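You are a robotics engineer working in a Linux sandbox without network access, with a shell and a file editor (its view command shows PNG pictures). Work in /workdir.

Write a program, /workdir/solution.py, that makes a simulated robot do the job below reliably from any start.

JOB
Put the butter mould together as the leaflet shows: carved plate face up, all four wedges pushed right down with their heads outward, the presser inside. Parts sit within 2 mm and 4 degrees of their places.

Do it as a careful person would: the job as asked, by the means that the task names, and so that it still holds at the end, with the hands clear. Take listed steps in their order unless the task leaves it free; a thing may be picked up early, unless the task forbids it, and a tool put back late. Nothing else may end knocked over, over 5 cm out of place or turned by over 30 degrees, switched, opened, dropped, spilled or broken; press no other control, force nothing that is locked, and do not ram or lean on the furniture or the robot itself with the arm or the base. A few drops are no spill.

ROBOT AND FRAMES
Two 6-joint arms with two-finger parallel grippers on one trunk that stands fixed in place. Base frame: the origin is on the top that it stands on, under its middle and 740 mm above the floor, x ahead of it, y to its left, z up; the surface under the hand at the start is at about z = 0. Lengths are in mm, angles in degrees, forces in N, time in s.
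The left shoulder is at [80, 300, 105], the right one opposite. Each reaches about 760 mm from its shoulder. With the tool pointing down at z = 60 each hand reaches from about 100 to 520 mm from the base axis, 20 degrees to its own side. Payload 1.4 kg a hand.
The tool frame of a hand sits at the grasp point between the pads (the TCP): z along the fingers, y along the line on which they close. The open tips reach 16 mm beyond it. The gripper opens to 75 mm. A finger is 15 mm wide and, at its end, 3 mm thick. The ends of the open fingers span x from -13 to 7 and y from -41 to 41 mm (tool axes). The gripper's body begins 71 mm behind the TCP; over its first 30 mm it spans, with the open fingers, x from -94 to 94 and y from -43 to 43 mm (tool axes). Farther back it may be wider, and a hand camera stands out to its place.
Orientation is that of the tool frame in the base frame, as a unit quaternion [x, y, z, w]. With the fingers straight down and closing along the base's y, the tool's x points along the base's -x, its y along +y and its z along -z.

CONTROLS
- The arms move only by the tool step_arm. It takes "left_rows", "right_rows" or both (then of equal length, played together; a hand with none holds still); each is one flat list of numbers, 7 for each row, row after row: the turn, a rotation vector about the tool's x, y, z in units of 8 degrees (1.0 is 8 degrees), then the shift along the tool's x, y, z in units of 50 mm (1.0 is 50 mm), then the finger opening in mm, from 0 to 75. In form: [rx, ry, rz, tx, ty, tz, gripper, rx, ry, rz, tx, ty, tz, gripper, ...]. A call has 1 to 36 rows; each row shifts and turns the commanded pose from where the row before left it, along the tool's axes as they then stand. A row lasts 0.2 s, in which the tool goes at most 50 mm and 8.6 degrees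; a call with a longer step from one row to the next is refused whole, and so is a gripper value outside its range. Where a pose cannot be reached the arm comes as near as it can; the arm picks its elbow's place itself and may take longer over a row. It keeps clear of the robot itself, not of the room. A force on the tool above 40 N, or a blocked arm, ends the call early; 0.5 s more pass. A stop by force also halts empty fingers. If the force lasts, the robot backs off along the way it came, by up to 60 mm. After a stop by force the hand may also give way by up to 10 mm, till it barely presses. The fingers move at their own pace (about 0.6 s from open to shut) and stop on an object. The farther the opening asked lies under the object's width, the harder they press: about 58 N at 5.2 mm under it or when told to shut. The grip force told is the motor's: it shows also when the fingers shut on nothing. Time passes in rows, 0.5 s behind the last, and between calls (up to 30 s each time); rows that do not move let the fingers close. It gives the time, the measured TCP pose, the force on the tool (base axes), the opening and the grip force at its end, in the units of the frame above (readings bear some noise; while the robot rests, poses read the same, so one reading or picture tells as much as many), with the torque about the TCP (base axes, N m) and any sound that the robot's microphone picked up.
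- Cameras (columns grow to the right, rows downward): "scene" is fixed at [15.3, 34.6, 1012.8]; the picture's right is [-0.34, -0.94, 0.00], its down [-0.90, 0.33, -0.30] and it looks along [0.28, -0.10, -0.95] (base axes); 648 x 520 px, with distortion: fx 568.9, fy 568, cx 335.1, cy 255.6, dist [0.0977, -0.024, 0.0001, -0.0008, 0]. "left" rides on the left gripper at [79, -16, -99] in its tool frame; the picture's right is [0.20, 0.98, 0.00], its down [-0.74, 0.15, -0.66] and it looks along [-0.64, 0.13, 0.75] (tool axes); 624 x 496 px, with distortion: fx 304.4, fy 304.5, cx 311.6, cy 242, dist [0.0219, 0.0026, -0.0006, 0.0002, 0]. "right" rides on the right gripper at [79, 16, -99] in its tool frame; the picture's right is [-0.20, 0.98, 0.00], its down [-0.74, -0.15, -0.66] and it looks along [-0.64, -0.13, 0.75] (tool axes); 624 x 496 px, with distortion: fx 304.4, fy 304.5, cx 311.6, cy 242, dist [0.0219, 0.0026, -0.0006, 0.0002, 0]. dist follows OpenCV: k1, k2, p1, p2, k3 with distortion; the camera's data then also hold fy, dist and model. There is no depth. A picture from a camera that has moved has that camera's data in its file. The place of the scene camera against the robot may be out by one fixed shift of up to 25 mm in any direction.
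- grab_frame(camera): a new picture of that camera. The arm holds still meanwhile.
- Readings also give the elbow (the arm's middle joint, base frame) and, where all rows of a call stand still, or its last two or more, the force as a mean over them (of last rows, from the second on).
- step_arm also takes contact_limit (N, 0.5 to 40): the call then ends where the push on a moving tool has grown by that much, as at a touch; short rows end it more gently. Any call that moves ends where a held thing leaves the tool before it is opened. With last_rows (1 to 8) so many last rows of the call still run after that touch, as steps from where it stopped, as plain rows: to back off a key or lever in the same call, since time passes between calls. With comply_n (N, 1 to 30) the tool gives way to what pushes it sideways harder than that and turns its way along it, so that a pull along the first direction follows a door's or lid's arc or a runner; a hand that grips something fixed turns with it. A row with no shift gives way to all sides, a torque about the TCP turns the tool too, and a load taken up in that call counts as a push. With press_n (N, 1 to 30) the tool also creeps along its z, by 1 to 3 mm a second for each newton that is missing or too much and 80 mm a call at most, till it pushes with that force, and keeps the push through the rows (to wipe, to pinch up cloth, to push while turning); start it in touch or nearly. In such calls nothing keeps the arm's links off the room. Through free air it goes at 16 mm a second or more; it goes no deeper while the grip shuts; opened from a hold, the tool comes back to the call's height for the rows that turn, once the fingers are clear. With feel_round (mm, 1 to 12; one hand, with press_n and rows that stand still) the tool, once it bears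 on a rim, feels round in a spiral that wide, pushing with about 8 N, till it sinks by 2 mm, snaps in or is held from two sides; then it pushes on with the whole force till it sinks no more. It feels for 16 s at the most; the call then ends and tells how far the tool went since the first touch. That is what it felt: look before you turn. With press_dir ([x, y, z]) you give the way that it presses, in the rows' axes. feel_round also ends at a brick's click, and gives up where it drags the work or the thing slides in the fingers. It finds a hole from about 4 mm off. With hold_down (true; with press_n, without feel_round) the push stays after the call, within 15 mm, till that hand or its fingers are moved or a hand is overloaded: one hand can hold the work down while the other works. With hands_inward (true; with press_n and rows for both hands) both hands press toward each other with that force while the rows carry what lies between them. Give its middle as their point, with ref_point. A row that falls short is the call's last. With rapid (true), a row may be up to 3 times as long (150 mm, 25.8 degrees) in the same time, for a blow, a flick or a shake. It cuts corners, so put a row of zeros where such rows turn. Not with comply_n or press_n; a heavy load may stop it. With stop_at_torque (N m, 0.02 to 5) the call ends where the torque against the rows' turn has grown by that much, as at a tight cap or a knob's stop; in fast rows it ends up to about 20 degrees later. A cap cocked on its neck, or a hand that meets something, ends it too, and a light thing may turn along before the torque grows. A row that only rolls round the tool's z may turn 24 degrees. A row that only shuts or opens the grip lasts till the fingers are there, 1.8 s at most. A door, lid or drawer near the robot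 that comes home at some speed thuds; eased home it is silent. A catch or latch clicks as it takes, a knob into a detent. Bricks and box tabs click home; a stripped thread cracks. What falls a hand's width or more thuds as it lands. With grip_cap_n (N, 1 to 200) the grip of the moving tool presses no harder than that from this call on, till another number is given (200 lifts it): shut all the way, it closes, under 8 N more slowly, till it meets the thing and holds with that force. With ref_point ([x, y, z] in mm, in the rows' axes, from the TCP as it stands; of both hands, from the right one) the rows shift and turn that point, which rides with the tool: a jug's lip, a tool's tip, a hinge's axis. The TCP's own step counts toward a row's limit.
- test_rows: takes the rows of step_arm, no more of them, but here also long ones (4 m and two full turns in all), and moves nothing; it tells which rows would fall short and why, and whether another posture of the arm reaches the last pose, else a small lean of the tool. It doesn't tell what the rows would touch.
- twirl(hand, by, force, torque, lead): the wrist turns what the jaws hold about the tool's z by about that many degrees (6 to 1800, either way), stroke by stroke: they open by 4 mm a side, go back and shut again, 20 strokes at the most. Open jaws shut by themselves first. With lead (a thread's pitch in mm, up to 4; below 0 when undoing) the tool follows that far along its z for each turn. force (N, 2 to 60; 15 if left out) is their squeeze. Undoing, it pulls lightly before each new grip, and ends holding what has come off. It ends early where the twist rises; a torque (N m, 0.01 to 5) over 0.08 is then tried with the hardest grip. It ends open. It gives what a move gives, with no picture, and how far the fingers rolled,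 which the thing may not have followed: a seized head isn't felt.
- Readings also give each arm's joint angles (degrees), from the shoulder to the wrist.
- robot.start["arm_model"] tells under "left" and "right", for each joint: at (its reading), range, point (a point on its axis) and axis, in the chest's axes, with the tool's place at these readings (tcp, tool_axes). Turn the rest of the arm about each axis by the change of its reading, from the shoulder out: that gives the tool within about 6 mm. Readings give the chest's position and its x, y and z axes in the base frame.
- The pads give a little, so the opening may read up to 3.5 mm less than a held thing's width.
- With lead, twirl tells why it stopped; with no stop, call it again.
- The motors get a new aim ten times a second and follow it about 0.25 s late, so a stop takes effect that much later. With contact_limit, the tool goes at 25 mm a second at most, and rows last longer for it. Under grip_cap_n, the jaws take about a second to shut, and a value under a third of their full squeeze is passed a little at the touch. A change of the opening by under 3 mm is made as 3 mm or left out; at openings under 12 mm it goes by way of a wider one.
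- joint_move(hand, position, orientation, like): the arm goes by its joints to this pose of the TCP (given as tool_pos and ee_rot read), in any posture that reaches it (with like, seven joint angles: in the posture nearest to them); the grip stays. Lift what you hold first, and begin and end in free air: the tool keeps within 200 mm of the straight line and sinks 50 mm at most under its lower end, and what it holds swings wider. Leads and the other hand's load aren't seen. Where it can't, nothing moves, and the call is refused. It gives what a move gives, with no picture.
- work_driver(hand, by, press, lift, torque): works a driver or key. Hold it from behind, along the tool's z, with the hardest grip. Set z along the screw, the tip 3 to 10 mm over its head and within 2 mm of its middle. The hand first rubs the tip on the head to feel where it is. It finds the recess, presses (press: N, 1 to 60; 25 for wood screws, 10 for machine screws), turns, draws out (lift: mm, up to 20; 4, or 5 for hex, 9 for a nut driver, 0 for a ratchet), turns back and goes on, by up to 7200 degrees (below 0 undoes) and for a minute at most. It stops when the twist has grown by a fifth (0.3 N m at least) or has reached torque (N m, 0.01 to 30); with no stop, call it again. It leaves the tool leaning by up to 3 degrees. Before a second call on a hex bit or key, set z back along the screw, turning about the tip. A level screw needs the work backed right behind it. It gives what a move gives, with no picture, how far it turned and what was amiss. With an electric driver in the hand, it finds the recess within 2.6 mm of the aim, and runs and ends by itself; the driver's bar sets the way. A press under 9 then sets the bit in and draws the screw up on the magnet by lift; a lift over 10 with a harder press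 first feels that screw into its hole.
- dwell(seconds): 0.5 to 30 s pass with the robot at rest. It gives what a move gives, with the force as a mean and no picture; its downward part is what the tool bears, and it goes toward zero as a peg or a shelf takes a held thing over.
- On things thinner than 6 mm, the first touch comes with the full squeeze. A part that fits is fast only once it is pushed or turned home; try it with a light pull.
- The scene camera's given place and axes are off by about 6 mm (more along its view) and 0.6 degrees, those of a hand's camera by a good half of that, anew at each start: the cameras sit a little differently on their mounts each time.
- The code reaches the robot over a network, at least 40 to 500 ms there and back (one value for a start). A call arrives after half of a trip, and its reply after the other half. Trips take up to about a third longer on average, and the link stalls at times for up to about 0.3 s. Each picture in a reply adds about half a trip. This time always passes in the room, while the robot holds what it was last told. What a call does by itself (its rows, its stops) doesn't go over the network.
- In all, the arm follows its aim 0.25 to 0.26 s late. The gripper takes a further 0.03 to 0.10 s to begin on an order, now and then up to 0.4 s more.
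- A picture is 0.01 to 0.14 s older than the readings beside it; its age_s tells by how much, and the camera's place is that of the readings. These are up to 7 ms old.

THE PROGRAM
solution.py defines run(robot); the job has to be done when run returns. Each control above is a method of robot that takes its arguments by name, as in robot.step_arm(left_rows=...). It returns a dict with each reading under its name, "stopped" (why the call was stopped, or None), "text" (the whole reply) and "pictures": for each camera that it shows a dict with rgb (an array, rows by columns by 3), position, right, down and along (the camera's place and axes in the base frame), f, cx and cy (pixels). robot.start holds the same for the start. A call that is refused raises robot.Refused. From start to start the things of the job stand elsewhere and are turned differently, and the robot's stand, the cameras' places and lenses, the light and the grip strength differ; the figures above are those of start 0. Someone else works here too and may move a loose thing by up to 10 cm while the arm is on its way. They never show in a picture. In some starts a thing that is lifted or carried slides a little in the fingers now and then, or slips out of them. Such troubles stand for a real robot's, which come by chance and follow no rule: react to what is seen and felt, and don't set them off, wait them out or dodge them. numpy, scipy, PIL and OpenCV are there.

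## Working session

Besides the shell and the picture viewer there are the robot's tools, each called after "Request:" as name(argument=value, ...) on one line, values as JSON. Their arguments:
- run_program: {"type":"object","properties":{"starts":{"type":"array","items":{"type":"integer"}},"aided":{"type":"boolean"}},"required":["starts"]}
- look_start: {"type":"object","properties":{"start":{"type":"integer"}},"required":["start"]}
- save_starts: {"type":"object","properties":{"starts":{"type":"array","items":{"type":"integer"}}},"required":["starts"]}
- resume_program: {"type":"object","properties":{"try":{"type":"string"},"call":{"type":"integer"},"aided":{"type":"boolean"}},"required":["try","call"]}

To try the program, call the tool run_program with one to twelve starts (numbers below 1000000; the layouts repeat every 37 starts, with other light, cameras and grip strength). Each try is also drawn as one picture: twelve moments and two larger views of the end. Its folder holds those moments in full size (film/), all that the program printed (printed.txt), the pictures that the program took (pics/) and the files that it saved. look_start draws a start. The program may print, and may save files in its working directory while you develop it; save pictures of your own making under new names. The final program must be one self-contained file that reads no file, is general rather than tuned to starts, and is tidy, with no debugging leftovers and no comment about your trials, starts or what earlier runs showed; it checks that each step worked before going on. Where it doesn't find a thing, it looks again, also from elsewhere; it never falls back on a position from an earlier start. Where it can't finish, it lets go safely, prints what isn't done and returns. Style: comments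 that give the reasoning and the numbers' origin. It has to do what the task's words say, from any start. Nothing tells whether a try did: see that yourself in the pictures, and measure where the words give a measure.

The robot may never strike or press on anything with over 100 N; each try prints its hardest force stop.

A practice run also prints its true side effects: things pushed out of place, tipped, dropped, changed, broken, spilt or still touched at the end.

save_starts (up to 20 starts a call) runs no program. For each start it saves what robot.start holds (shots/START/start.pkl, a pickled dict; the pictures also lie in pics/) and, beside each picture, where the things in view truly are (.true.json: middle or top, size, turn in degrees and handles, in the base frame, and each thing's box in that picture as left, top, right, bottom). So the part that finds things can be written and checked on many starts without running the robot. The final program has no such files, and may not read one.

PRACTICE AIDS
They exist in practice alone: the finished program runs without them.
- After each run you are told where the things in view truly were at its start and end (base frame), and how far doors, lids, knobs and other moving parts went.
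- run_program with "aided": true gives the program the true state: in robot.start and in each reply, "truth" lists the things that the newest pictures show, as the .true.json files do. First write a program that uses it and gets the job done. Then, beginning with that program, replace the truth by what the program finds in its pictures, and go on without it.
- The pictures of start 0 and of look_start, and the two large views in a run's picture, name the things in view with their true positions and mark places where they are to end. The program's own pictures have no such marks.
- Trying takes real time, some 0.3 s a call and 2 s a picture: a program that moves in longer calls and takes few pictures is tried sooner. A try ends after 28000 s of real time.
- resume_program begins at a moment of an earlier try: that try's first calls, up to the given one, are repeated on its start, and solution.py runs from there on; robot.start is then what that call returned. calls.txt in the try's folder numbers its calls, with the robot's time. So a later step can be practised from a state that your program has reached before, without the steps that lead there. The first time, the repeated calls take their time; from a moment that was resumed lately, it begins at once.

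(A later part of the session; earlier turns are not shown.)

View /workdir/v/m.jpg

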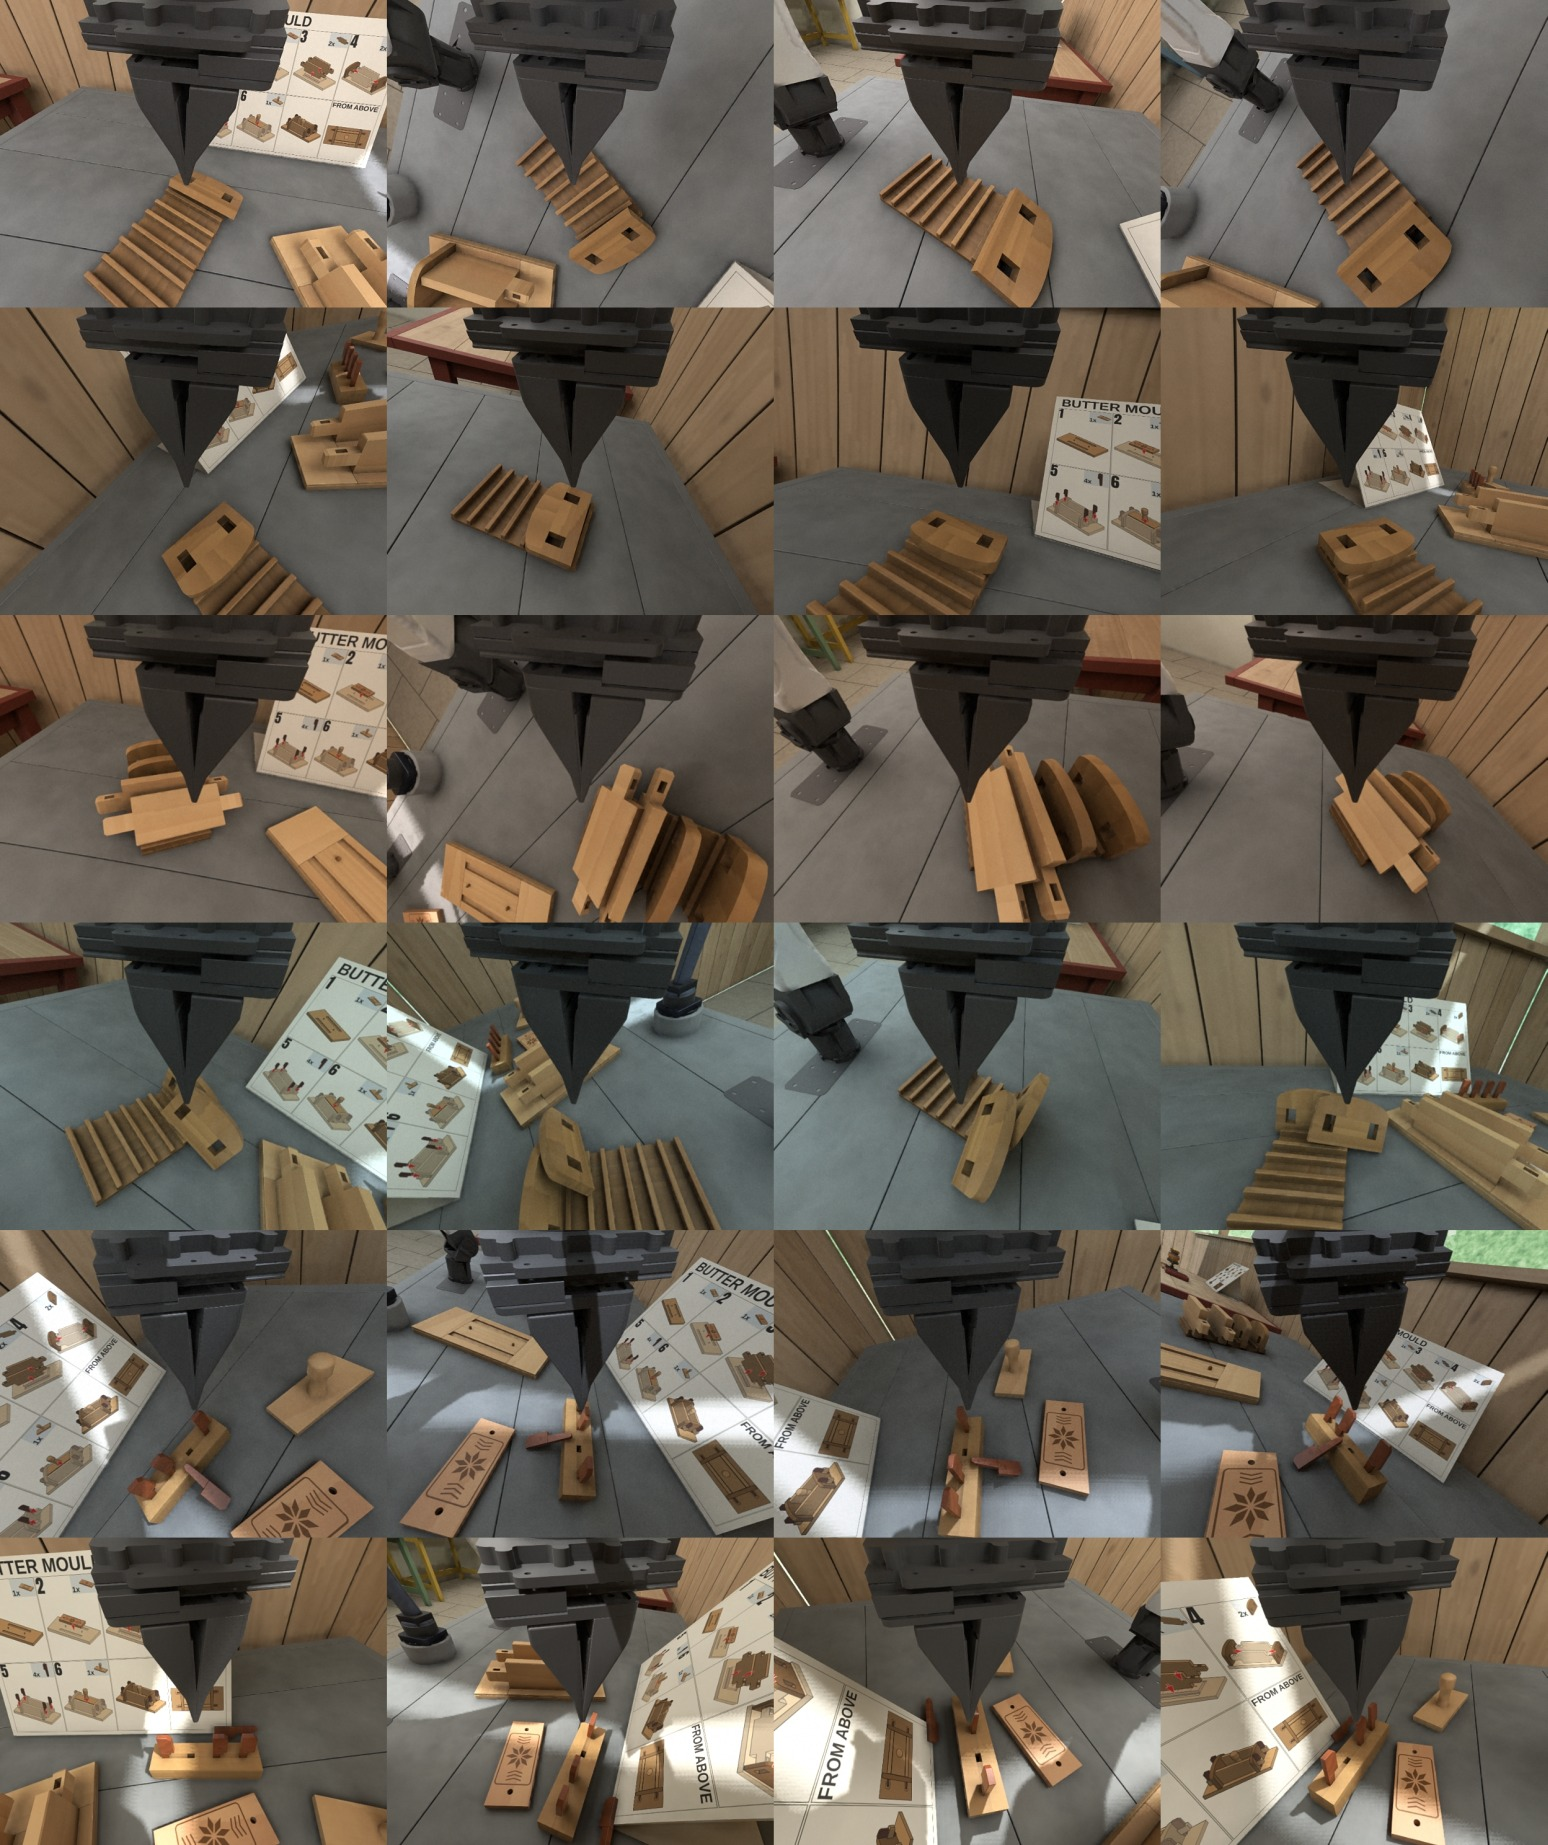

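```bash
cd /workdir; ls; ls dev dev/src; wc -l dev/src/*; cat dev/src/10_geometry.py dev/src/15_shapes.py
```

```text
dev
pics
runs
shots
solution.py
start0
v
dev:
ba.pkl
ba_parts.py
base.py
bias.py
build.py
crop.py
debug.py
drop.py
dry.py
ed.py
explib.py
feas.py
feas2.py
fin.py
fingerpar.py
later
layouts.pkl
lk.py
mont.py
mv.py
params.py
show_ba.py
sim.py
slides.py
src
src_ctx2
tr.py
x1.py
x2.py

dev/src:
10_geometry.py
15_shapes.py
20_kinematics.py
30_vision.py
35_woodmap.py
40_world.py
50_hand.py
60_bench.py
70_plan.py
80_job.py
  167 dev/src/10_geometry.py
  103 dev/src/15_shapes.py
   53 dev/src/20_kinematics.py
  221 dev/src/30_vision.py
   81 dev/src/35_woodmap.py
  103 dev/src/40_world.py
  164 dev/src/50_hand.py
  349 dev/src/60_bench.py
  193 dev/src/70_plan.py
  307 dev/src/80_job.py
 1741 total
import itertools

import cv2
import numpy as np
from scipy.spatial import ConvexHull
from scipy.spatial.transform import Rotation

# ---------------------------------------------------------------------------
# Poses: 4 x 4 matrices; lengths in mm, angles in degrees
# ---------------------------------------------------------------------------


def shift(x=0.0, y=0.0, z=0.0):
    T = np.eye(4)
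    T[:3, 3] = x, y, z
    return T


def turn(axis, angle):
    """A turn about the x, y or z axis (axis 0, 1 or 2)."""
    c, s = np.cos(np.radians(angle)), np.sin(np.radians(angle))
    i, j = (axis + 1) % 3, (axis + 2) % 3
    T = np.eye(4)
    T[i, i], T[i, j], T[j, i], T[j, j] = c, -s, s, c
    return T


def rx(angle):
    return turn(0, angle)


def ry(angle):
    return turn(1, angle)


def rz(angle):
    return turn(2, angle)


def inv(T):
    out = np.eye(4)
    out[:3, :3] = T[:3, :3].T
    out[:3, 3] = -T[:3, :3].T @ T[:3, 3]
    return out


def apply(T, points):
    return np.asarray(points, float) @ T[:3, :3].T + T[:3, 3]


def pose_of(vector):
    """The pose for [shift x, y, z, rotation vector x, y, z]."""
    T = shift(*vector[:3])
    T[:3, :3] = cv2.Rodrigues(np.radians(np.array(vector[3:], float)))[0]
    return T


def vector_of(T):
    return np.r_[T[:3, 3], Rotation.from_matrix(T[:3, :3]).as_rotvec(degrees=True)]


def yaw_of(T):
    return np.degrees(np.arctan2(T[1, 0], T[0, 0]))


def norm(v):
    return float(np.linalg.norm(v))


def unit(v):
    return v / (np.linalg.norm(v, axis=-1, keepdims=True) + 1e-12)


# ---------------------------------------------------------------------------
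# Solids: unions of convex pieces, with sample points along their edges
# ---------------------------------------------------------------------------


def box(x0, x1, y0, y1, z0, z1):
    return np.array(list(itertools.product((x0, x1), (y0, y1), (z0, z1))), float)


def prism(outline_xz, y0, y1):
    return np.array([(x, y, z) for x, z in outline_xz for y in (y0, y1)], float)


def lathe(profile_rz, x=0.0, sides=20):
    angles = np.arange(sides) * 2 * np.pi / sides
    return np.array([(x + r * np.cos(a), r * np.sin(a), z) for r, z in profile_rz for a in angles])


class Solid:
    """A shape that can be drawn into a picture and tested for collisions.

    marks are lines drawn on a face that looks up, such as the rim of a hole.
    """

    def __init__(self, pieces, marks=(), step=3.0, edges=True):
        self.pieces = pieces
        self.corners = np.vstack(pieces)
        self.middle = (self.corners.min(0) + self.corners.max(0)) / 2
        self.radius = np.linalg.norm(self.corners - self.middle, axis=1).max()
        hulls = [ConvexHull(piece) for piece in pieces]
        self.planes = [np.unique(hull.equations.round(5), axis=0) for hull in hulls]
        if edges:
            self._sample_edges(hulls, marks, step)

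    def depth(self, points):
        """Distance from the surface (a lower bound near corners); negative inside."""
        return np.min([(points @ p[:, :3].T + p[:, 3]).max(-1) for p in self.planes], axis=0)

    def first_hit(self, eye, rays, grow=0.0):
        """The least t > 0 at which eye + t * ray enters the solid, else infinity."""
        first = np.full(len(rays), np.inf)
        along = rays @ (self.middle - eye)
        reach = (self.middle - eye) @ (self.middle - eye) - (self.radius + 2 * grow + 1) ** 2
        near = np.flatnonzero(along * np.abs(along) >= reach * (rays * rays).sum(1)) if reach > 0 \
            else np.arange(len(rays))
        if len(near):
            for planes in self.planes:
                rate = planes[:, :3] @ rays[near].T
                rate[np.abs(rate) < 1e-9] = 1e-9
                t = (grow - planes[:, :3] @ eye - planes[:, 3])[:, None] / rate
                enter = np.where(rate < 0, t, 0).max(0)
                leave = np.where(rate > 0, t, np.inf).min(0)
                first[near] = np.minimum(first[near], np.where(enter < leave, enter, np.inf))
        return first

    def _sample_edges(self, hulls, marks, step):
        ends, share, offset = [], [], 0
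        for piece, hull in zip(self.pieces, hulls):
            for i, neighbours in enumerate(hull.neighbors):
                for k, j in enumerate(neighbours):
                    if j > i and hull.equations[i, :3] @ hull.equations[j, :3] < 0.9999:
                        a, b = np.delete(hull.simplices[i], k)
                        count = max(1, round(norm(piece[a] - piece[b]) / step))
                        ends += [(offset + a, offset + b)] * count
                        share += list((np.arange(count) + 0.5) / count)
            offset += len(piece)
        ends, share = np.array(ends), np.array(share)[:, None]
        a, b = self.corners[ends[:, 0]], self.corners[ends[:, 1]]
        points, tangents = a + (b - a) * share, unit(b - a)
        # A small ring round each point shows the faces that meet there in the
        # whole solid; where pieces merely join, half of the ring is inside.
        u = unit(np.cross(tangents, [0.3, 0.5, 0.81]))
        v = np.cross(tangents, u)

        def spoke(angle):
            return np.cos(angle)[..., None] * u + np.sin(angle)[..., None] * v

        count = 120
        inside = np.array([self.depth(points + 0.1 * spoke(np.array(k * 2 * np.pi / count))) < 1e-3
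                           for k in range(count)])
        begins, stops = inside & ~np.roll(inside, 1, 0), ~inside & np.roll(inside, 1, 0)
        bend = 180 - inside.sum(0) * 360 / count
        keep = (begins.sum(0) == 1) & (np.abs(bend) > 5)
        _, first = np.unique(points.round(1), axis=0, return_index=True)
        keep &= np.isin(np.arange(len(points)), first)
        face_a = spoke((begins.argmax(0) - 0.5) * 2 * np.pi / count - np.pi / 2)
        face_b = spoke((stops.argmax(0) - 0.5) * 2 * np.pi / count + np.pi / 2)
        columns = [points[keep], tangents[keep], face_a[keep], face_b[keep], bend[keep]]
        for line in marks:
            line = np.array(line, float)
            up = np.tile([0.0, 0.0, 1.0], (len(line) - 1, 1))
            more = [(line[1:] + line[:-1]) / 2, unit(line[1:] - line[:-1]), up, up, np.full(len(up), -90.0)]
            columns = [np.concatenate(pair) for pair in zip(columns, more)]
        self.points, self.tangents, self.face_a, self.face_b, self.bend = columns

# ---------------------------------------------------------------------------
# The shapes, as measured in close pictures. A part's x runs along it and its
# origin is the middle of its underside; a wedge's origin is the tip of its
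# straight back, and its head stands out toward +x.
# ---------------------------------------------------------------------------

BOTH = (-1, 1)
BOARD_TOP, GROOVE_FLOOR, PLATE_TOP = 16.0, 11.0, 27.0
SIDE_Y = 36.5        # the middle of the grooves and of the mortises
SHOULDER_X = 70.0    # where a side's tenons begin
TENON_TOP = 47.2
RACK_FLOOR, RACK_SLOTS = 8.0, (-78, -26, 26, 78)
PLACES_IN_RACK = [shift(x, 0, RACK_FLOOR) @ rz(90) for x in RACK_SLOTS]  # the sides, then the ends
PLACES_IN_BLOCK = [shift(x, 0, 6) @ ry(1) for x in (-64.5, -26.5, 11.5, 49.5)]


def circle(x, radius, z):
    return [(x + radius * np.cos(a), radius * np.sin(a), z) for a in np.linspace(0, 2 * np.pi, 13)]


def board_shape():
    pieces = [box(-135, 135, -62, 62, 0, GROOVE_FLOOR), box(-70.7, 70.7, -28.4, 28.4, GROOVE_FLOOR, BOARD_TOP)]
    for s in BOTH:
        pieces += [box(s * 70.7, s * 135, -62, 62, GROOVE_FLOOR, BOARD_TOP),
                   box(-70.7, 70.7, s * 44.6, s * 62, GROOVE_FLOOR, BOARD_TOP),
                   lathe([(3, BOARD_TOP), (3, 20.5), (1.3, 24)], s * 52, 12)]
    return Solid(pieces)


def side_shape():
    pieces = [box(-SHOULDER_X, SHOULDER_X, -7.5, 7.5, 0, 70)]
    low, top = TENON_TOP - 24, TENON_TOP
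    for s in BOTH:
        chamfer = box(s * 110, s * 110, -5, 5, low + 2.5, top - 2.5)[4:]
        pieces += [box(s * SHOULDER_X, s * 83.6, -7.5, 7.5, low, top),
                   box(s * 83.6, s * 97, 4, 7.5, low, top), box(s * 83.6, s * 97, -7.5, -4, low, top),
                   np.vstack([box(s * 97, s * 106.7, -7.5, 7.5, low, top), chamfer])]
    return Solid(pieces)


def end_shape():
    low, top = 17.0, 42.5
    arch = [(s * x, z) for x, z in ((60, top), (60, 59.7), (45, 70.1), (22, 75.2)) for s in BOTH] + [(0, 76)]
    return Solid([box(-60, 60, -7, 7, 0, low), box(-28.4, 28.4, -7, 7, low, top), prism(arch, -7, 7)]
                 + [box(s * 44.6, s * 60, -7, 7, low, top) for s in BOTH])


def wedge_shape():
    return Solid([prism([(0, 0), (7.3, 0), (11.8, 37.8), (0, 37.8)], -3.5, 3.5),
                  prism([(0, 37.8), (19.6, 37.8), (19.6, 67.7), (15.4, 74), (0, 74)], -3.5, 3.5)], step=1.5)


def presser_shape():
    base = np.vstack([box(-67, 67, -26, 26, 0, 0)[::2], box(-69, 69, -28, 28, 2, 12.2)])
    return Solid([base, lathe([(13, 12.2), (10, 18.6)]), lathe([(10, 18.6), (10, 48)]),
                  lathe([(10, 48), (14, 57), (14, 77.5), (9, 82), (1, 84)])])


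def rack_shape():
    return Solid([box(-95, 95, -55, 55, 0, RACK_FLOOR)]
                 + [box(x + s * 8.7, x + s * 15, -55, 55, RACK_FLOOR, 20) for x in RACK_SLOTS for s in BOTH])


SHAPES = {
    "board": board_shape(),
    "plate": Solid([box(-69, 69, -28, 28, 0, 11)], marks=[circle(s * 52, 4, 11) for s in BOTH]),
    "side": side_shape(),
    "end": end_shape(),
    "wedge": wedge_shape(),
    "presser": presser_shape(),
    "block": Solid([box(-80, 80, -22, 22, 0, 30)]),
    "rack": rack_shape(),
}
# The ways in which a thing may lie on the table.
RESTS = {kind: [np.eye(4)] for kind in SHAPES}
# The camera pole and the arms' feet.
STAND = Solid([box(-45, 45, -45, 45, 0, 1000)] + [box(-10, 130, s * 230, s * 370, 0, 150) for s in BOTH], edges=False)


def finger_shape(sign):
    """A finger in the tool's frame, with its pad at y = 0. Levels: z, near edge, far edge, pad, back."""
    levels = [(14, 6.7, -4, -0.3, 2.5), (1.2, 6.9, -17.4, 0.1, 4.6), (-13.2, 7.2, -28.6, 0.5, 7),
              (-43.3, 7.3, -52.1, 1.4, 19.4), (-54, 7.4, -60.5, 1.7, 23.8)]
    rings = [box(far, near, sign * pad, sign * back, z, z)[::2] for z, near, far, pad, back in levels]
    return Solid([np.vstack(pair) for pair in zip(rings, rings[1:])], step=1.5)


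def grid(x0, x1, y0, y1, z0, z1, step=12):
    """Points on the faces of a box."""
    axes = [np.linspace(a, b, int(np.ceil(abs(b - a) / step)) + 1) for a, b in ((x0, x1), (y0, y1), (z0, z1))]
    points = np.array(list(itertools.product(*axes)))
    return points[((points == (x0, y0, z0)) | (points == (x1, y1, z1))).any(1)]


FINGERS = {sign: finger_shape(sign) for sign in BOTH}
# What of the gripper's body may stand between its camera and the work.
BODY = Solid([box(-94, 12, -66, 66, -100, -54)], edges=False)
TIP = 16.0  # how far the fingertips reach beyond the TCP
# For keeping clear: a finger, and the left hand's body, wrist motor, camera and camera arm, 3 mm too large.
FINGER_POINTS = np.vstack([FINGERS[1].points[::3], box(-4, 7, 0, 3, TIP, TIP), grid(-62, 8, 2, 24, -62, -62)])
HAND_POINTS = np.vstack([grid(-97, 15, -46, 46, -101, -68), grid(-80, -8, -36, 36, -200, -101, 25),
                         grid(67, 110, -37, 3, -127, -80), grid(0, 70, -8, -8, -125, -125)])
```

```bash
cd /workdir; cat dev/src/00* 2>/dev/null; cat dev/src/20_kinematics.py dev/src/30_vision.py
```

```text
# ---------------------------------------------------------------------------
# The arms' kinematics (lengths as robot.start["arm_model"] gives them)
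# ---------------------------------------------------------------------------

DOWN = np.diag([-1.0, 1.0, -1.0, 1.0])  # the tool with its fingers straight down
UPPER_ARM, FOREARM, WRIST = 264.0, (245.0, 0.0, 60.0), 74.0
WRIST_TO_TCP = (-44.0, 0.0, -166.25)
# Base turn, shoulder, elbow, wrist pitch, wrist swing, roll.
LOWEST = np.array([-148.0, -88.0, 2.0, -88.0, -88.0, -118.0])
HIGHEST = np.array([148.0, 118.0, 175.0, 88.0, 88.0, 118.0])
SIGN = {"left": 1, "right": -1}


def foot_of(side):
    return np.array([60.0, 300.0 * SIGN[side], 105.0])


def links(side, q):
    """The frames of shoulder, elbow, wrist pitch, wrist and tool."""
    shoulder = shift(*foot_of(side)) @ rz(q[0]) @ shift(20) @ ry(q[1])
    elbow = shoulder @ shift(0, 0, UPPER_ARM) @ ry(q[2] - 90)
    pitch = elbow @ shift(*FOREARM) @ ry(q[3] - 90)
    wrist = pitch @ shift(0, 0, -WRIST) @ rx(q[4]) @ rz(q[5])
    return shoulder, elbow, pitch, wrist, wrist @ shift(*WRIST_TO_TCP) @ DOWN


def forward(side, q):
    return links(side, q)[-1]


def inverse(side, tools, offsets=0.0):
    """Joint readings for one or many tool poses, and how far (degrees) they stay from any limit.

    offsets are what the true angles have beyond their readings.
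    """
    axes = tools[..., :3, :3] @ DOWN[:3, :3]
    x, y, z = np.moveaxis(tools[..., :3, 3] - axes @ WRIST_TO_TCP - foot_of(side), -1, 0)
    base = np.arctan2(y, x)
    c, s = np.cos(base)[..., None], np.sin(base)[..., None]
    ahead, across = c * axes[..., 0, :] + s * axes[..., 1, :], c * axes[..., 1, :] - s * axes[..., 0, :]
    pitch = np.arctan2(ahead[..., 2], axes[..., 2, 2])
    swing, roll = np.arcsin(np.clip(-across[..., 2], -1, 1)), np.arctan2(across[..., 0], across[..., 1])
    out, up = np.hypot(x, y) - 20 + WRIST * np.sin(pitch), z + WRIST * np.cos(pitch)
    span, forearm = np.hypot(out, up), np.hypot(FOREARM[0], FOREARM[2])
    bend = np.arccos(np.clip((span ** 2 - UPPER_ARM ** 2 - forearm ** 2) / (2 * UPPER_ARM * forearm), -1, 1))
    shoulder = np.arctan2(out, up) - np.arctan2(forearm * np.sin(bend), UPPER_ARM + forearm * np.cos(bend))
    elbow = bend + np.arctan2(FOREARM[2], FOREARM[0])
    q = np.degrees(np.stack([base, shoulder, elbow, pitch + np.pi - shoulder - elbow, swing, roll], -1))
    q = q - offsets
    # Toward the stretched arm, 3 mm of reach count as a degree.
    room = np.minimum(np.minimum(q - LOWEST, HIGHEST - q).min(-1), (UPPER_ARM + forearm - 2 - span) / 3)
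    return q, room

# ---------------------------------------------------------------------------
# Seeing: the edges of known shapes are fitted to the edges in a picture
# ---------------------------------------------------------------------------


class View:
    """One picture with its lens, and the pose that the robot gives for it."""

    def __init__(self, picture):
        self.rgb = np.asarray(picture["rgb"]).astype(np.float32)
        self.height, self.width = self.rgb.shape[:2]
        self.focal = np.array([picture["f"], picture.get("fy", picture["f"])], float)
        self.centre = np.array([picture["cx"], picture["cy"]], float)
        self.dist = np.array(picture.get("dist", np.zeros(5)), float)
        self.given = shift(*picture["position"])
        axes = np.array([picture["right"], picture["down"], picture["along"]], float).T
        self.given[:3, :3] = Rotation.from_matrix(axes).as_matrix()
        # Red against blue tells wood (about 0.35) from the grey top and the
        # black fingers (about 0), in sun and in shade alike.
        soft = cv2.GaussianBlur(self.rgb, (0, 0), 0.8)
        self.warmth = (soft[..., 0] - soft[..., 2]) / (soft[..., 0] + soft[..., 2] + 12)
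        self.layers = np.dstack([self.rgb, self.warmth])

    def project(self, points):
        x, y = (points[..., :2] / np.maximum(points[..., 2:], 1.0)).T
        r2 = np.minimum(x * x + y * y, 4.0)
        k1, k2, p1, p2, k3 = self.dist
        radial = 1 + r2 * (k1 + r2 * (k2 + r2 * k3))
        u = x * radial + 2 * p1 * x * y + p2 * (r2 + 2 * x * x)
        v = y * radial + 2 * p2 * x * y + p1 * (r2 + 2 * y * y)
        return np.array([u, v]).T * self.focal + self.centre

    def rays(self, pixels):
        plain = ((np.asarray(pixels, float) - self.centre) / self.focal).reshape(-1, 1, 2)
        return np.c_[cv2.undistortPoints(plain, np.eye(3), self.dist)[:, 0], np.ones(len(plain))]

    def on_top(self, rays):
        """Which rays end on the open top, short of the leaflet and the wooden walls."""
        rays, eye = rays @ self.given[:3, :3].T, self.given[:3, 3]
        x, y, _ = (eye + rays * eye[2] / np.maximum(-rays[:, 2:], 1e-6)).T
        return (x > -40) & (x < 640) & (np.abs(y) < 700)

    def shows(self, pixels, border=3):
        return np.all((pixels >= border) & (pixels <= [self.width - 1 - border, self.height - 1 - border]), -1)


def sample(image, pixels):
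    pixels = pixels.astype(np.float32)
    return cv2.remap(image, pixels[..., 0], pixels[..., 1], cv2.INTER_LINEAR, borderMode=cv2.BORDER_REPLICATE)


class Item:
    """A solid as it takes part in a fit: wooden or not, fitted or only hiding others."""

    def __init__(self, solid, fitted=True, wooden=True, grow=0.0):
        self.solid, self.fitted, self.wooden, self.grow = solid, fitted, wooden, grow


class Edges:
    """The points of the items' edges that a camera sees, for poses in the camera's frame."""

    def __init__(self, view, items, poses, spacing):
        owner, index, points, tangents, outward = [], [], [], [], []
        for k, (item, T) in enumerate(zip(items, poses)):
            if not item.fitted:
                continue
            solid = item.solid
            sight = unit(inv(T)[:3, 3] - solid.points)
            a, b = (solid.face_a * sight).sum(1), (solid.face_b * sight).sum(1)
            rim = (a * b < 0) & (solid.bend > 0)
            # Gentle bends show as an outline only, and so does all of a black finger.
            crease = (np.minimum(a, b) > 0) & (np.abs(solid.bend) > 35) & item.wooden
            P = apply(T, solid.points)
            chosen = np.flatnonzero((rim | crease) & (P[:, 2] > 30) & view.shows(view.project(P)))
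            owner.append(np.full(len(chosen), k))
            index.append(chosen)
            points.append(P[chosen])
            tangents.append(solid.tangents[chosen] @ T[:3, :3].T)
            outward.append(((solid.face_a + solid.face_b) * rim[:, None])[chosen] @ T[:3, :3].T)
        self.owner, self.index = np.concatenate(owner), np.concatenate(index)
        self.points, tangents, outward = np.vstack(points), np.vstack(tangents), np.vstack(outward)
        self.pixels = view.project(self.points)
        run = view.project(self.points + tangents) - self.pixels
        self.normals = unit(run)[:, ::-1] * [1, -1]
        side = ((view.project(self.points + 0.1 * outward) - self.pixels) * self.normals).sum(1)
        self.normals[side < 0] *= -1
        self.rim = np.abs(outward).sum(1) > 0
        self.foreshortened = np.linalg.norm(run, axis=1) * self.points[:, 2] / view.focal[0] < 0.2
        self.bare = np.zeros(len(self.owner), bool)
        if not len(self.owner):
            return
        # One point for each cell of the picture, so that far things count no more than they show.
        cell = np.c_[self.pixels // spacing, self.owner, np.abs(self.normals[:, 0]) > 0.7]
        self._keep(np.isin(np.arange(len(cell)), np.unique(cell, axis=0, return_index=True)[1]) & ~self.foreshortened)
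        if not len(self.owner):
            return
        seen, covered = np.ones(len(self.owner), bool), np.zeros(len(self.owner), bool)
        beside = view.rays(self.pixels + 2.5 * self.normals)
        for k, (item, T) in enumerate(zip(items, poses)):
            eye = inv(T)[:3, 3]
            hit = item.solid.first_hit(eye, self.points @ T[:3, :3], -0.05 if item.fitted else item.grow)
            seen &= hit > 1 - 0.5 / self.points[:, 2]
            if item.wooden:
                covered |= np.isfinite(item.solid.first_hit(eye, beside @ T[:3, :3]))
        # Where wood stands against the bare top, the picture must get less warm outward.
        self.bare = self.rim & ~covered & view.on_top(beside) & np.array([item.wooden for item in items])[self.owner]
        self._keep(seen)

    def _keep(self, mask):
        for name, column in vars(self).items():
            setattr(self, name, column[mask])

    def strength(self, view, reach):
        """How much of an edge there is (0 to 1), and its gradient, at half pixels along each normal."""
        offsets = np.arange(-reach - 1.5, reach + 1.6, 0.5)
        tangents = self.normals[:, ::-1] * [1, -1]
        line = self.pixels[:, None] + offsets[:, None] * self.normals[:, None]
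        profile = sum(sample(view.layers, line + t * tangents[:, None]) for t in (-2, -1, 0, 1, 2)) / 5
        inner, outer = profile[:, :-6] + profile[:, 1:-5] + profile[:, 2:-4], \
            profile[:, 6:] + profile[:, 5:-1] + profile[:, 4:-2]
        step = (inner - outer) / 3
        near = profile[:, 1:-5] + 2 * profile[:, 2:-4] - 2 * profile[:, 4:-2] - profile[:, 5:-1]
        gradient = np.linalg.norm(near[..., :3], axis=-1)
        contrast = np.linalg.norm(step[..., :3], axis=-1) / (np.linalg.norm(inner + outer, axis=-1) / 6 + 25)
        any_edge = contrast ** 2 / (contrast ** 2 + 0.06 ** 2)
        wood_edge = np.clip(step[..., 3] / 0.1, 0, 1)
        return np.where(self.bare[:, None], wood_edge, 0.6 * any_edge), gradient


def edge_peaks(strength, gradient, reach):
    """The offsets of the gradient's peaks, to a fraction of a pixel, with their strengths."""
    left, middle, right = gradient[:, :-2], gradient[:, 1:-1], gradient[:, 2:]
    peak = (middle > left) & (middle >= right)
    fraction = np.clip((left - right) / np.minimum(2 * (left - 2 * middle + right), -1e-6), -0.5, 0.5)
    offsets = -reach + 0.5 * (np.arange(1, gradient.shape[1] - 1) + fraction)
    weights = np.where(peak, strength[:, 1:-1], 0)
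    best = np.argsort(-weights, axis=1)[:, :max(3, int(reach * 0.6))]
    return np.take_along_axis(offsets, best, 1), np.take_along_axis(weights, best, 1)


class Fit:
    """Fits items to a picture.

    poses_of(x) gives each item's pose in the camera's frame. The unknowns x
    are scaled so that they are expected at 0 give or take 1.
    """

    # Neighbouring points err alike, so about six of them count as one measurement.
    SHARE = 1 / 6
    BEVEL = 0.25  # mm by which a rounded edge may seem to lie off its line

    def __init__(self, view, items, poses_of, size):
        self.view, self.items, self.poses_of = view, items, poses_of
        self.x, self.information = np.zeros(size), np.eye(size)
        self.count, self.found = np.zeros(len(items)), np.zeros(len(items))

    def _linearise(self, spacing):
        poses = np.array(self.poses_of(self.x))
        edges = Edges(self.view, self.items, poses, spacing)
        back = np.array([inv(T) for T in poses])
        columns = []
        for delta in np.eye(len(self.x)) * 0.01:
            moves = (np.array(self.poses_of(self.x + delta)) @ back)[edges.owner]
            moved = np.einsum("nij,nj->ni", moves[:, :3, :3], edges.points) + moves[:, :3, 3]
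            columns.append(((self.view.project(moved) - edges.pixels) * edges.normals).sum(1) / 0.01)
        return edges, np.array(columns).T

    def _descend(self, edges, slopes, offsets, weights, step, widths):
        """Pulls each point toward its nearest strong peaks, with a narrowing tolerance."""
        for pixels in widths:
            width = np.hypot(pixels, self.BEVEL * self.view.focal[0] / edges.points[:, 2])
            miss = offsets - (slopes @ step)[:, None]
            pull = weights * np.exp(-0.5 * (miss / width[:, None]) ** 2)
            total = pull.sum(1)
            trust = self.SHARE * total / (total + 0.25) / width ** 2
            wanted = (pull * miss).sum(1) / (total + 1e-9)
            information = slopes.T @ (trust[:, None] * slopes) + np.eye(len(step))
            step = step + np.linalg.solve(information, slopes.T @ (trust * wanted) - self.x - step)
        score = self.SHARE * np.log1p(pull.max(1) / 0.15).sum() - 0.5 * norm(self.x + step) ** 2
        return step, score, information, pull.max(1)

    def search(self, within=30.0, tries=2500):
        """Tries many poses that move the edges by about within pixels at most, and takes the best."""
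        edges, slopes = self._linearise(7)
        if len(slopes) < 8:
            return self
        effect, axes = np.linalg.eigh(slopes.T @ slopes / len(slopes))
        spread = axes / np.sqrt(1 + np.abs(effect) / within ** 2)
        reach = int(np.clip(2.2 * np.percentile(np.linalg.norm(slopes @ spread, axis=1), 85), 5, 60))
        width = max(1.2, reach / 10)
        strength, gradient = edges.strength(self.view, reach)
        offsets, weights = edge_peaks(strength, gradient, reach)
        grid = np.arange(-reach - 1, reach + 2)
        table = np.log1p((weights[..., None] * np.exp(-0.5 * ((offsets[..., None] - grid) / width) ** 2)).max(1) / 0.15)
        table[:, [0, -1]] = 0
        random = np.random.default_rng(0)
        steps = random.standard_normal((tries, len(self.x))) @ spread.T * random.uniform(0.3, 1.2, (tries, 1))
        steps[0] = 0
        cells = np.clip(np.rint(steps @ slopes.T).astype(int) + reach + 1, 0, len(grid) - 1)
        scores = table[np.arange(len(slopes)), cells].sum(1)
        widths = np.geomspace(1.5 * width, 1.0, 10)
        found = [self._descend(edges, slopes, offsets, weights, steps[k], widths)
                 for k in [0, *np.argsort(-scores)[:14]]]
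        self.x = self.x + max(found, key=lambda result: result[1])[0]
        return self

    def polish(self, rounds=(2.0, 1.0)):
        """Settles on the nearest edges, and counts each item's points in sight and those that found one."""
        for width in rounds:
            edges, slopes = self._linearise(3)
            if len(slopes) < 8:
                return self
            reach = int(2.5 * width + 1.5)
            offsets, weights = edge_peaks(*edges.strength(self.view, reach), reach)
            step, _, self.information, match = self._descend(
                edges, slopes, offsets, weights, np.zeros(len(self.x)), np.geomspace(width, width * 0.45, 8))
            self.x = self.x + step
        self.count = np.bincount(edges.owner, minlength=len(self.items))
        self.found = np.bincount(edges.owner, match > 0.15, len(self.items))
        return self
```

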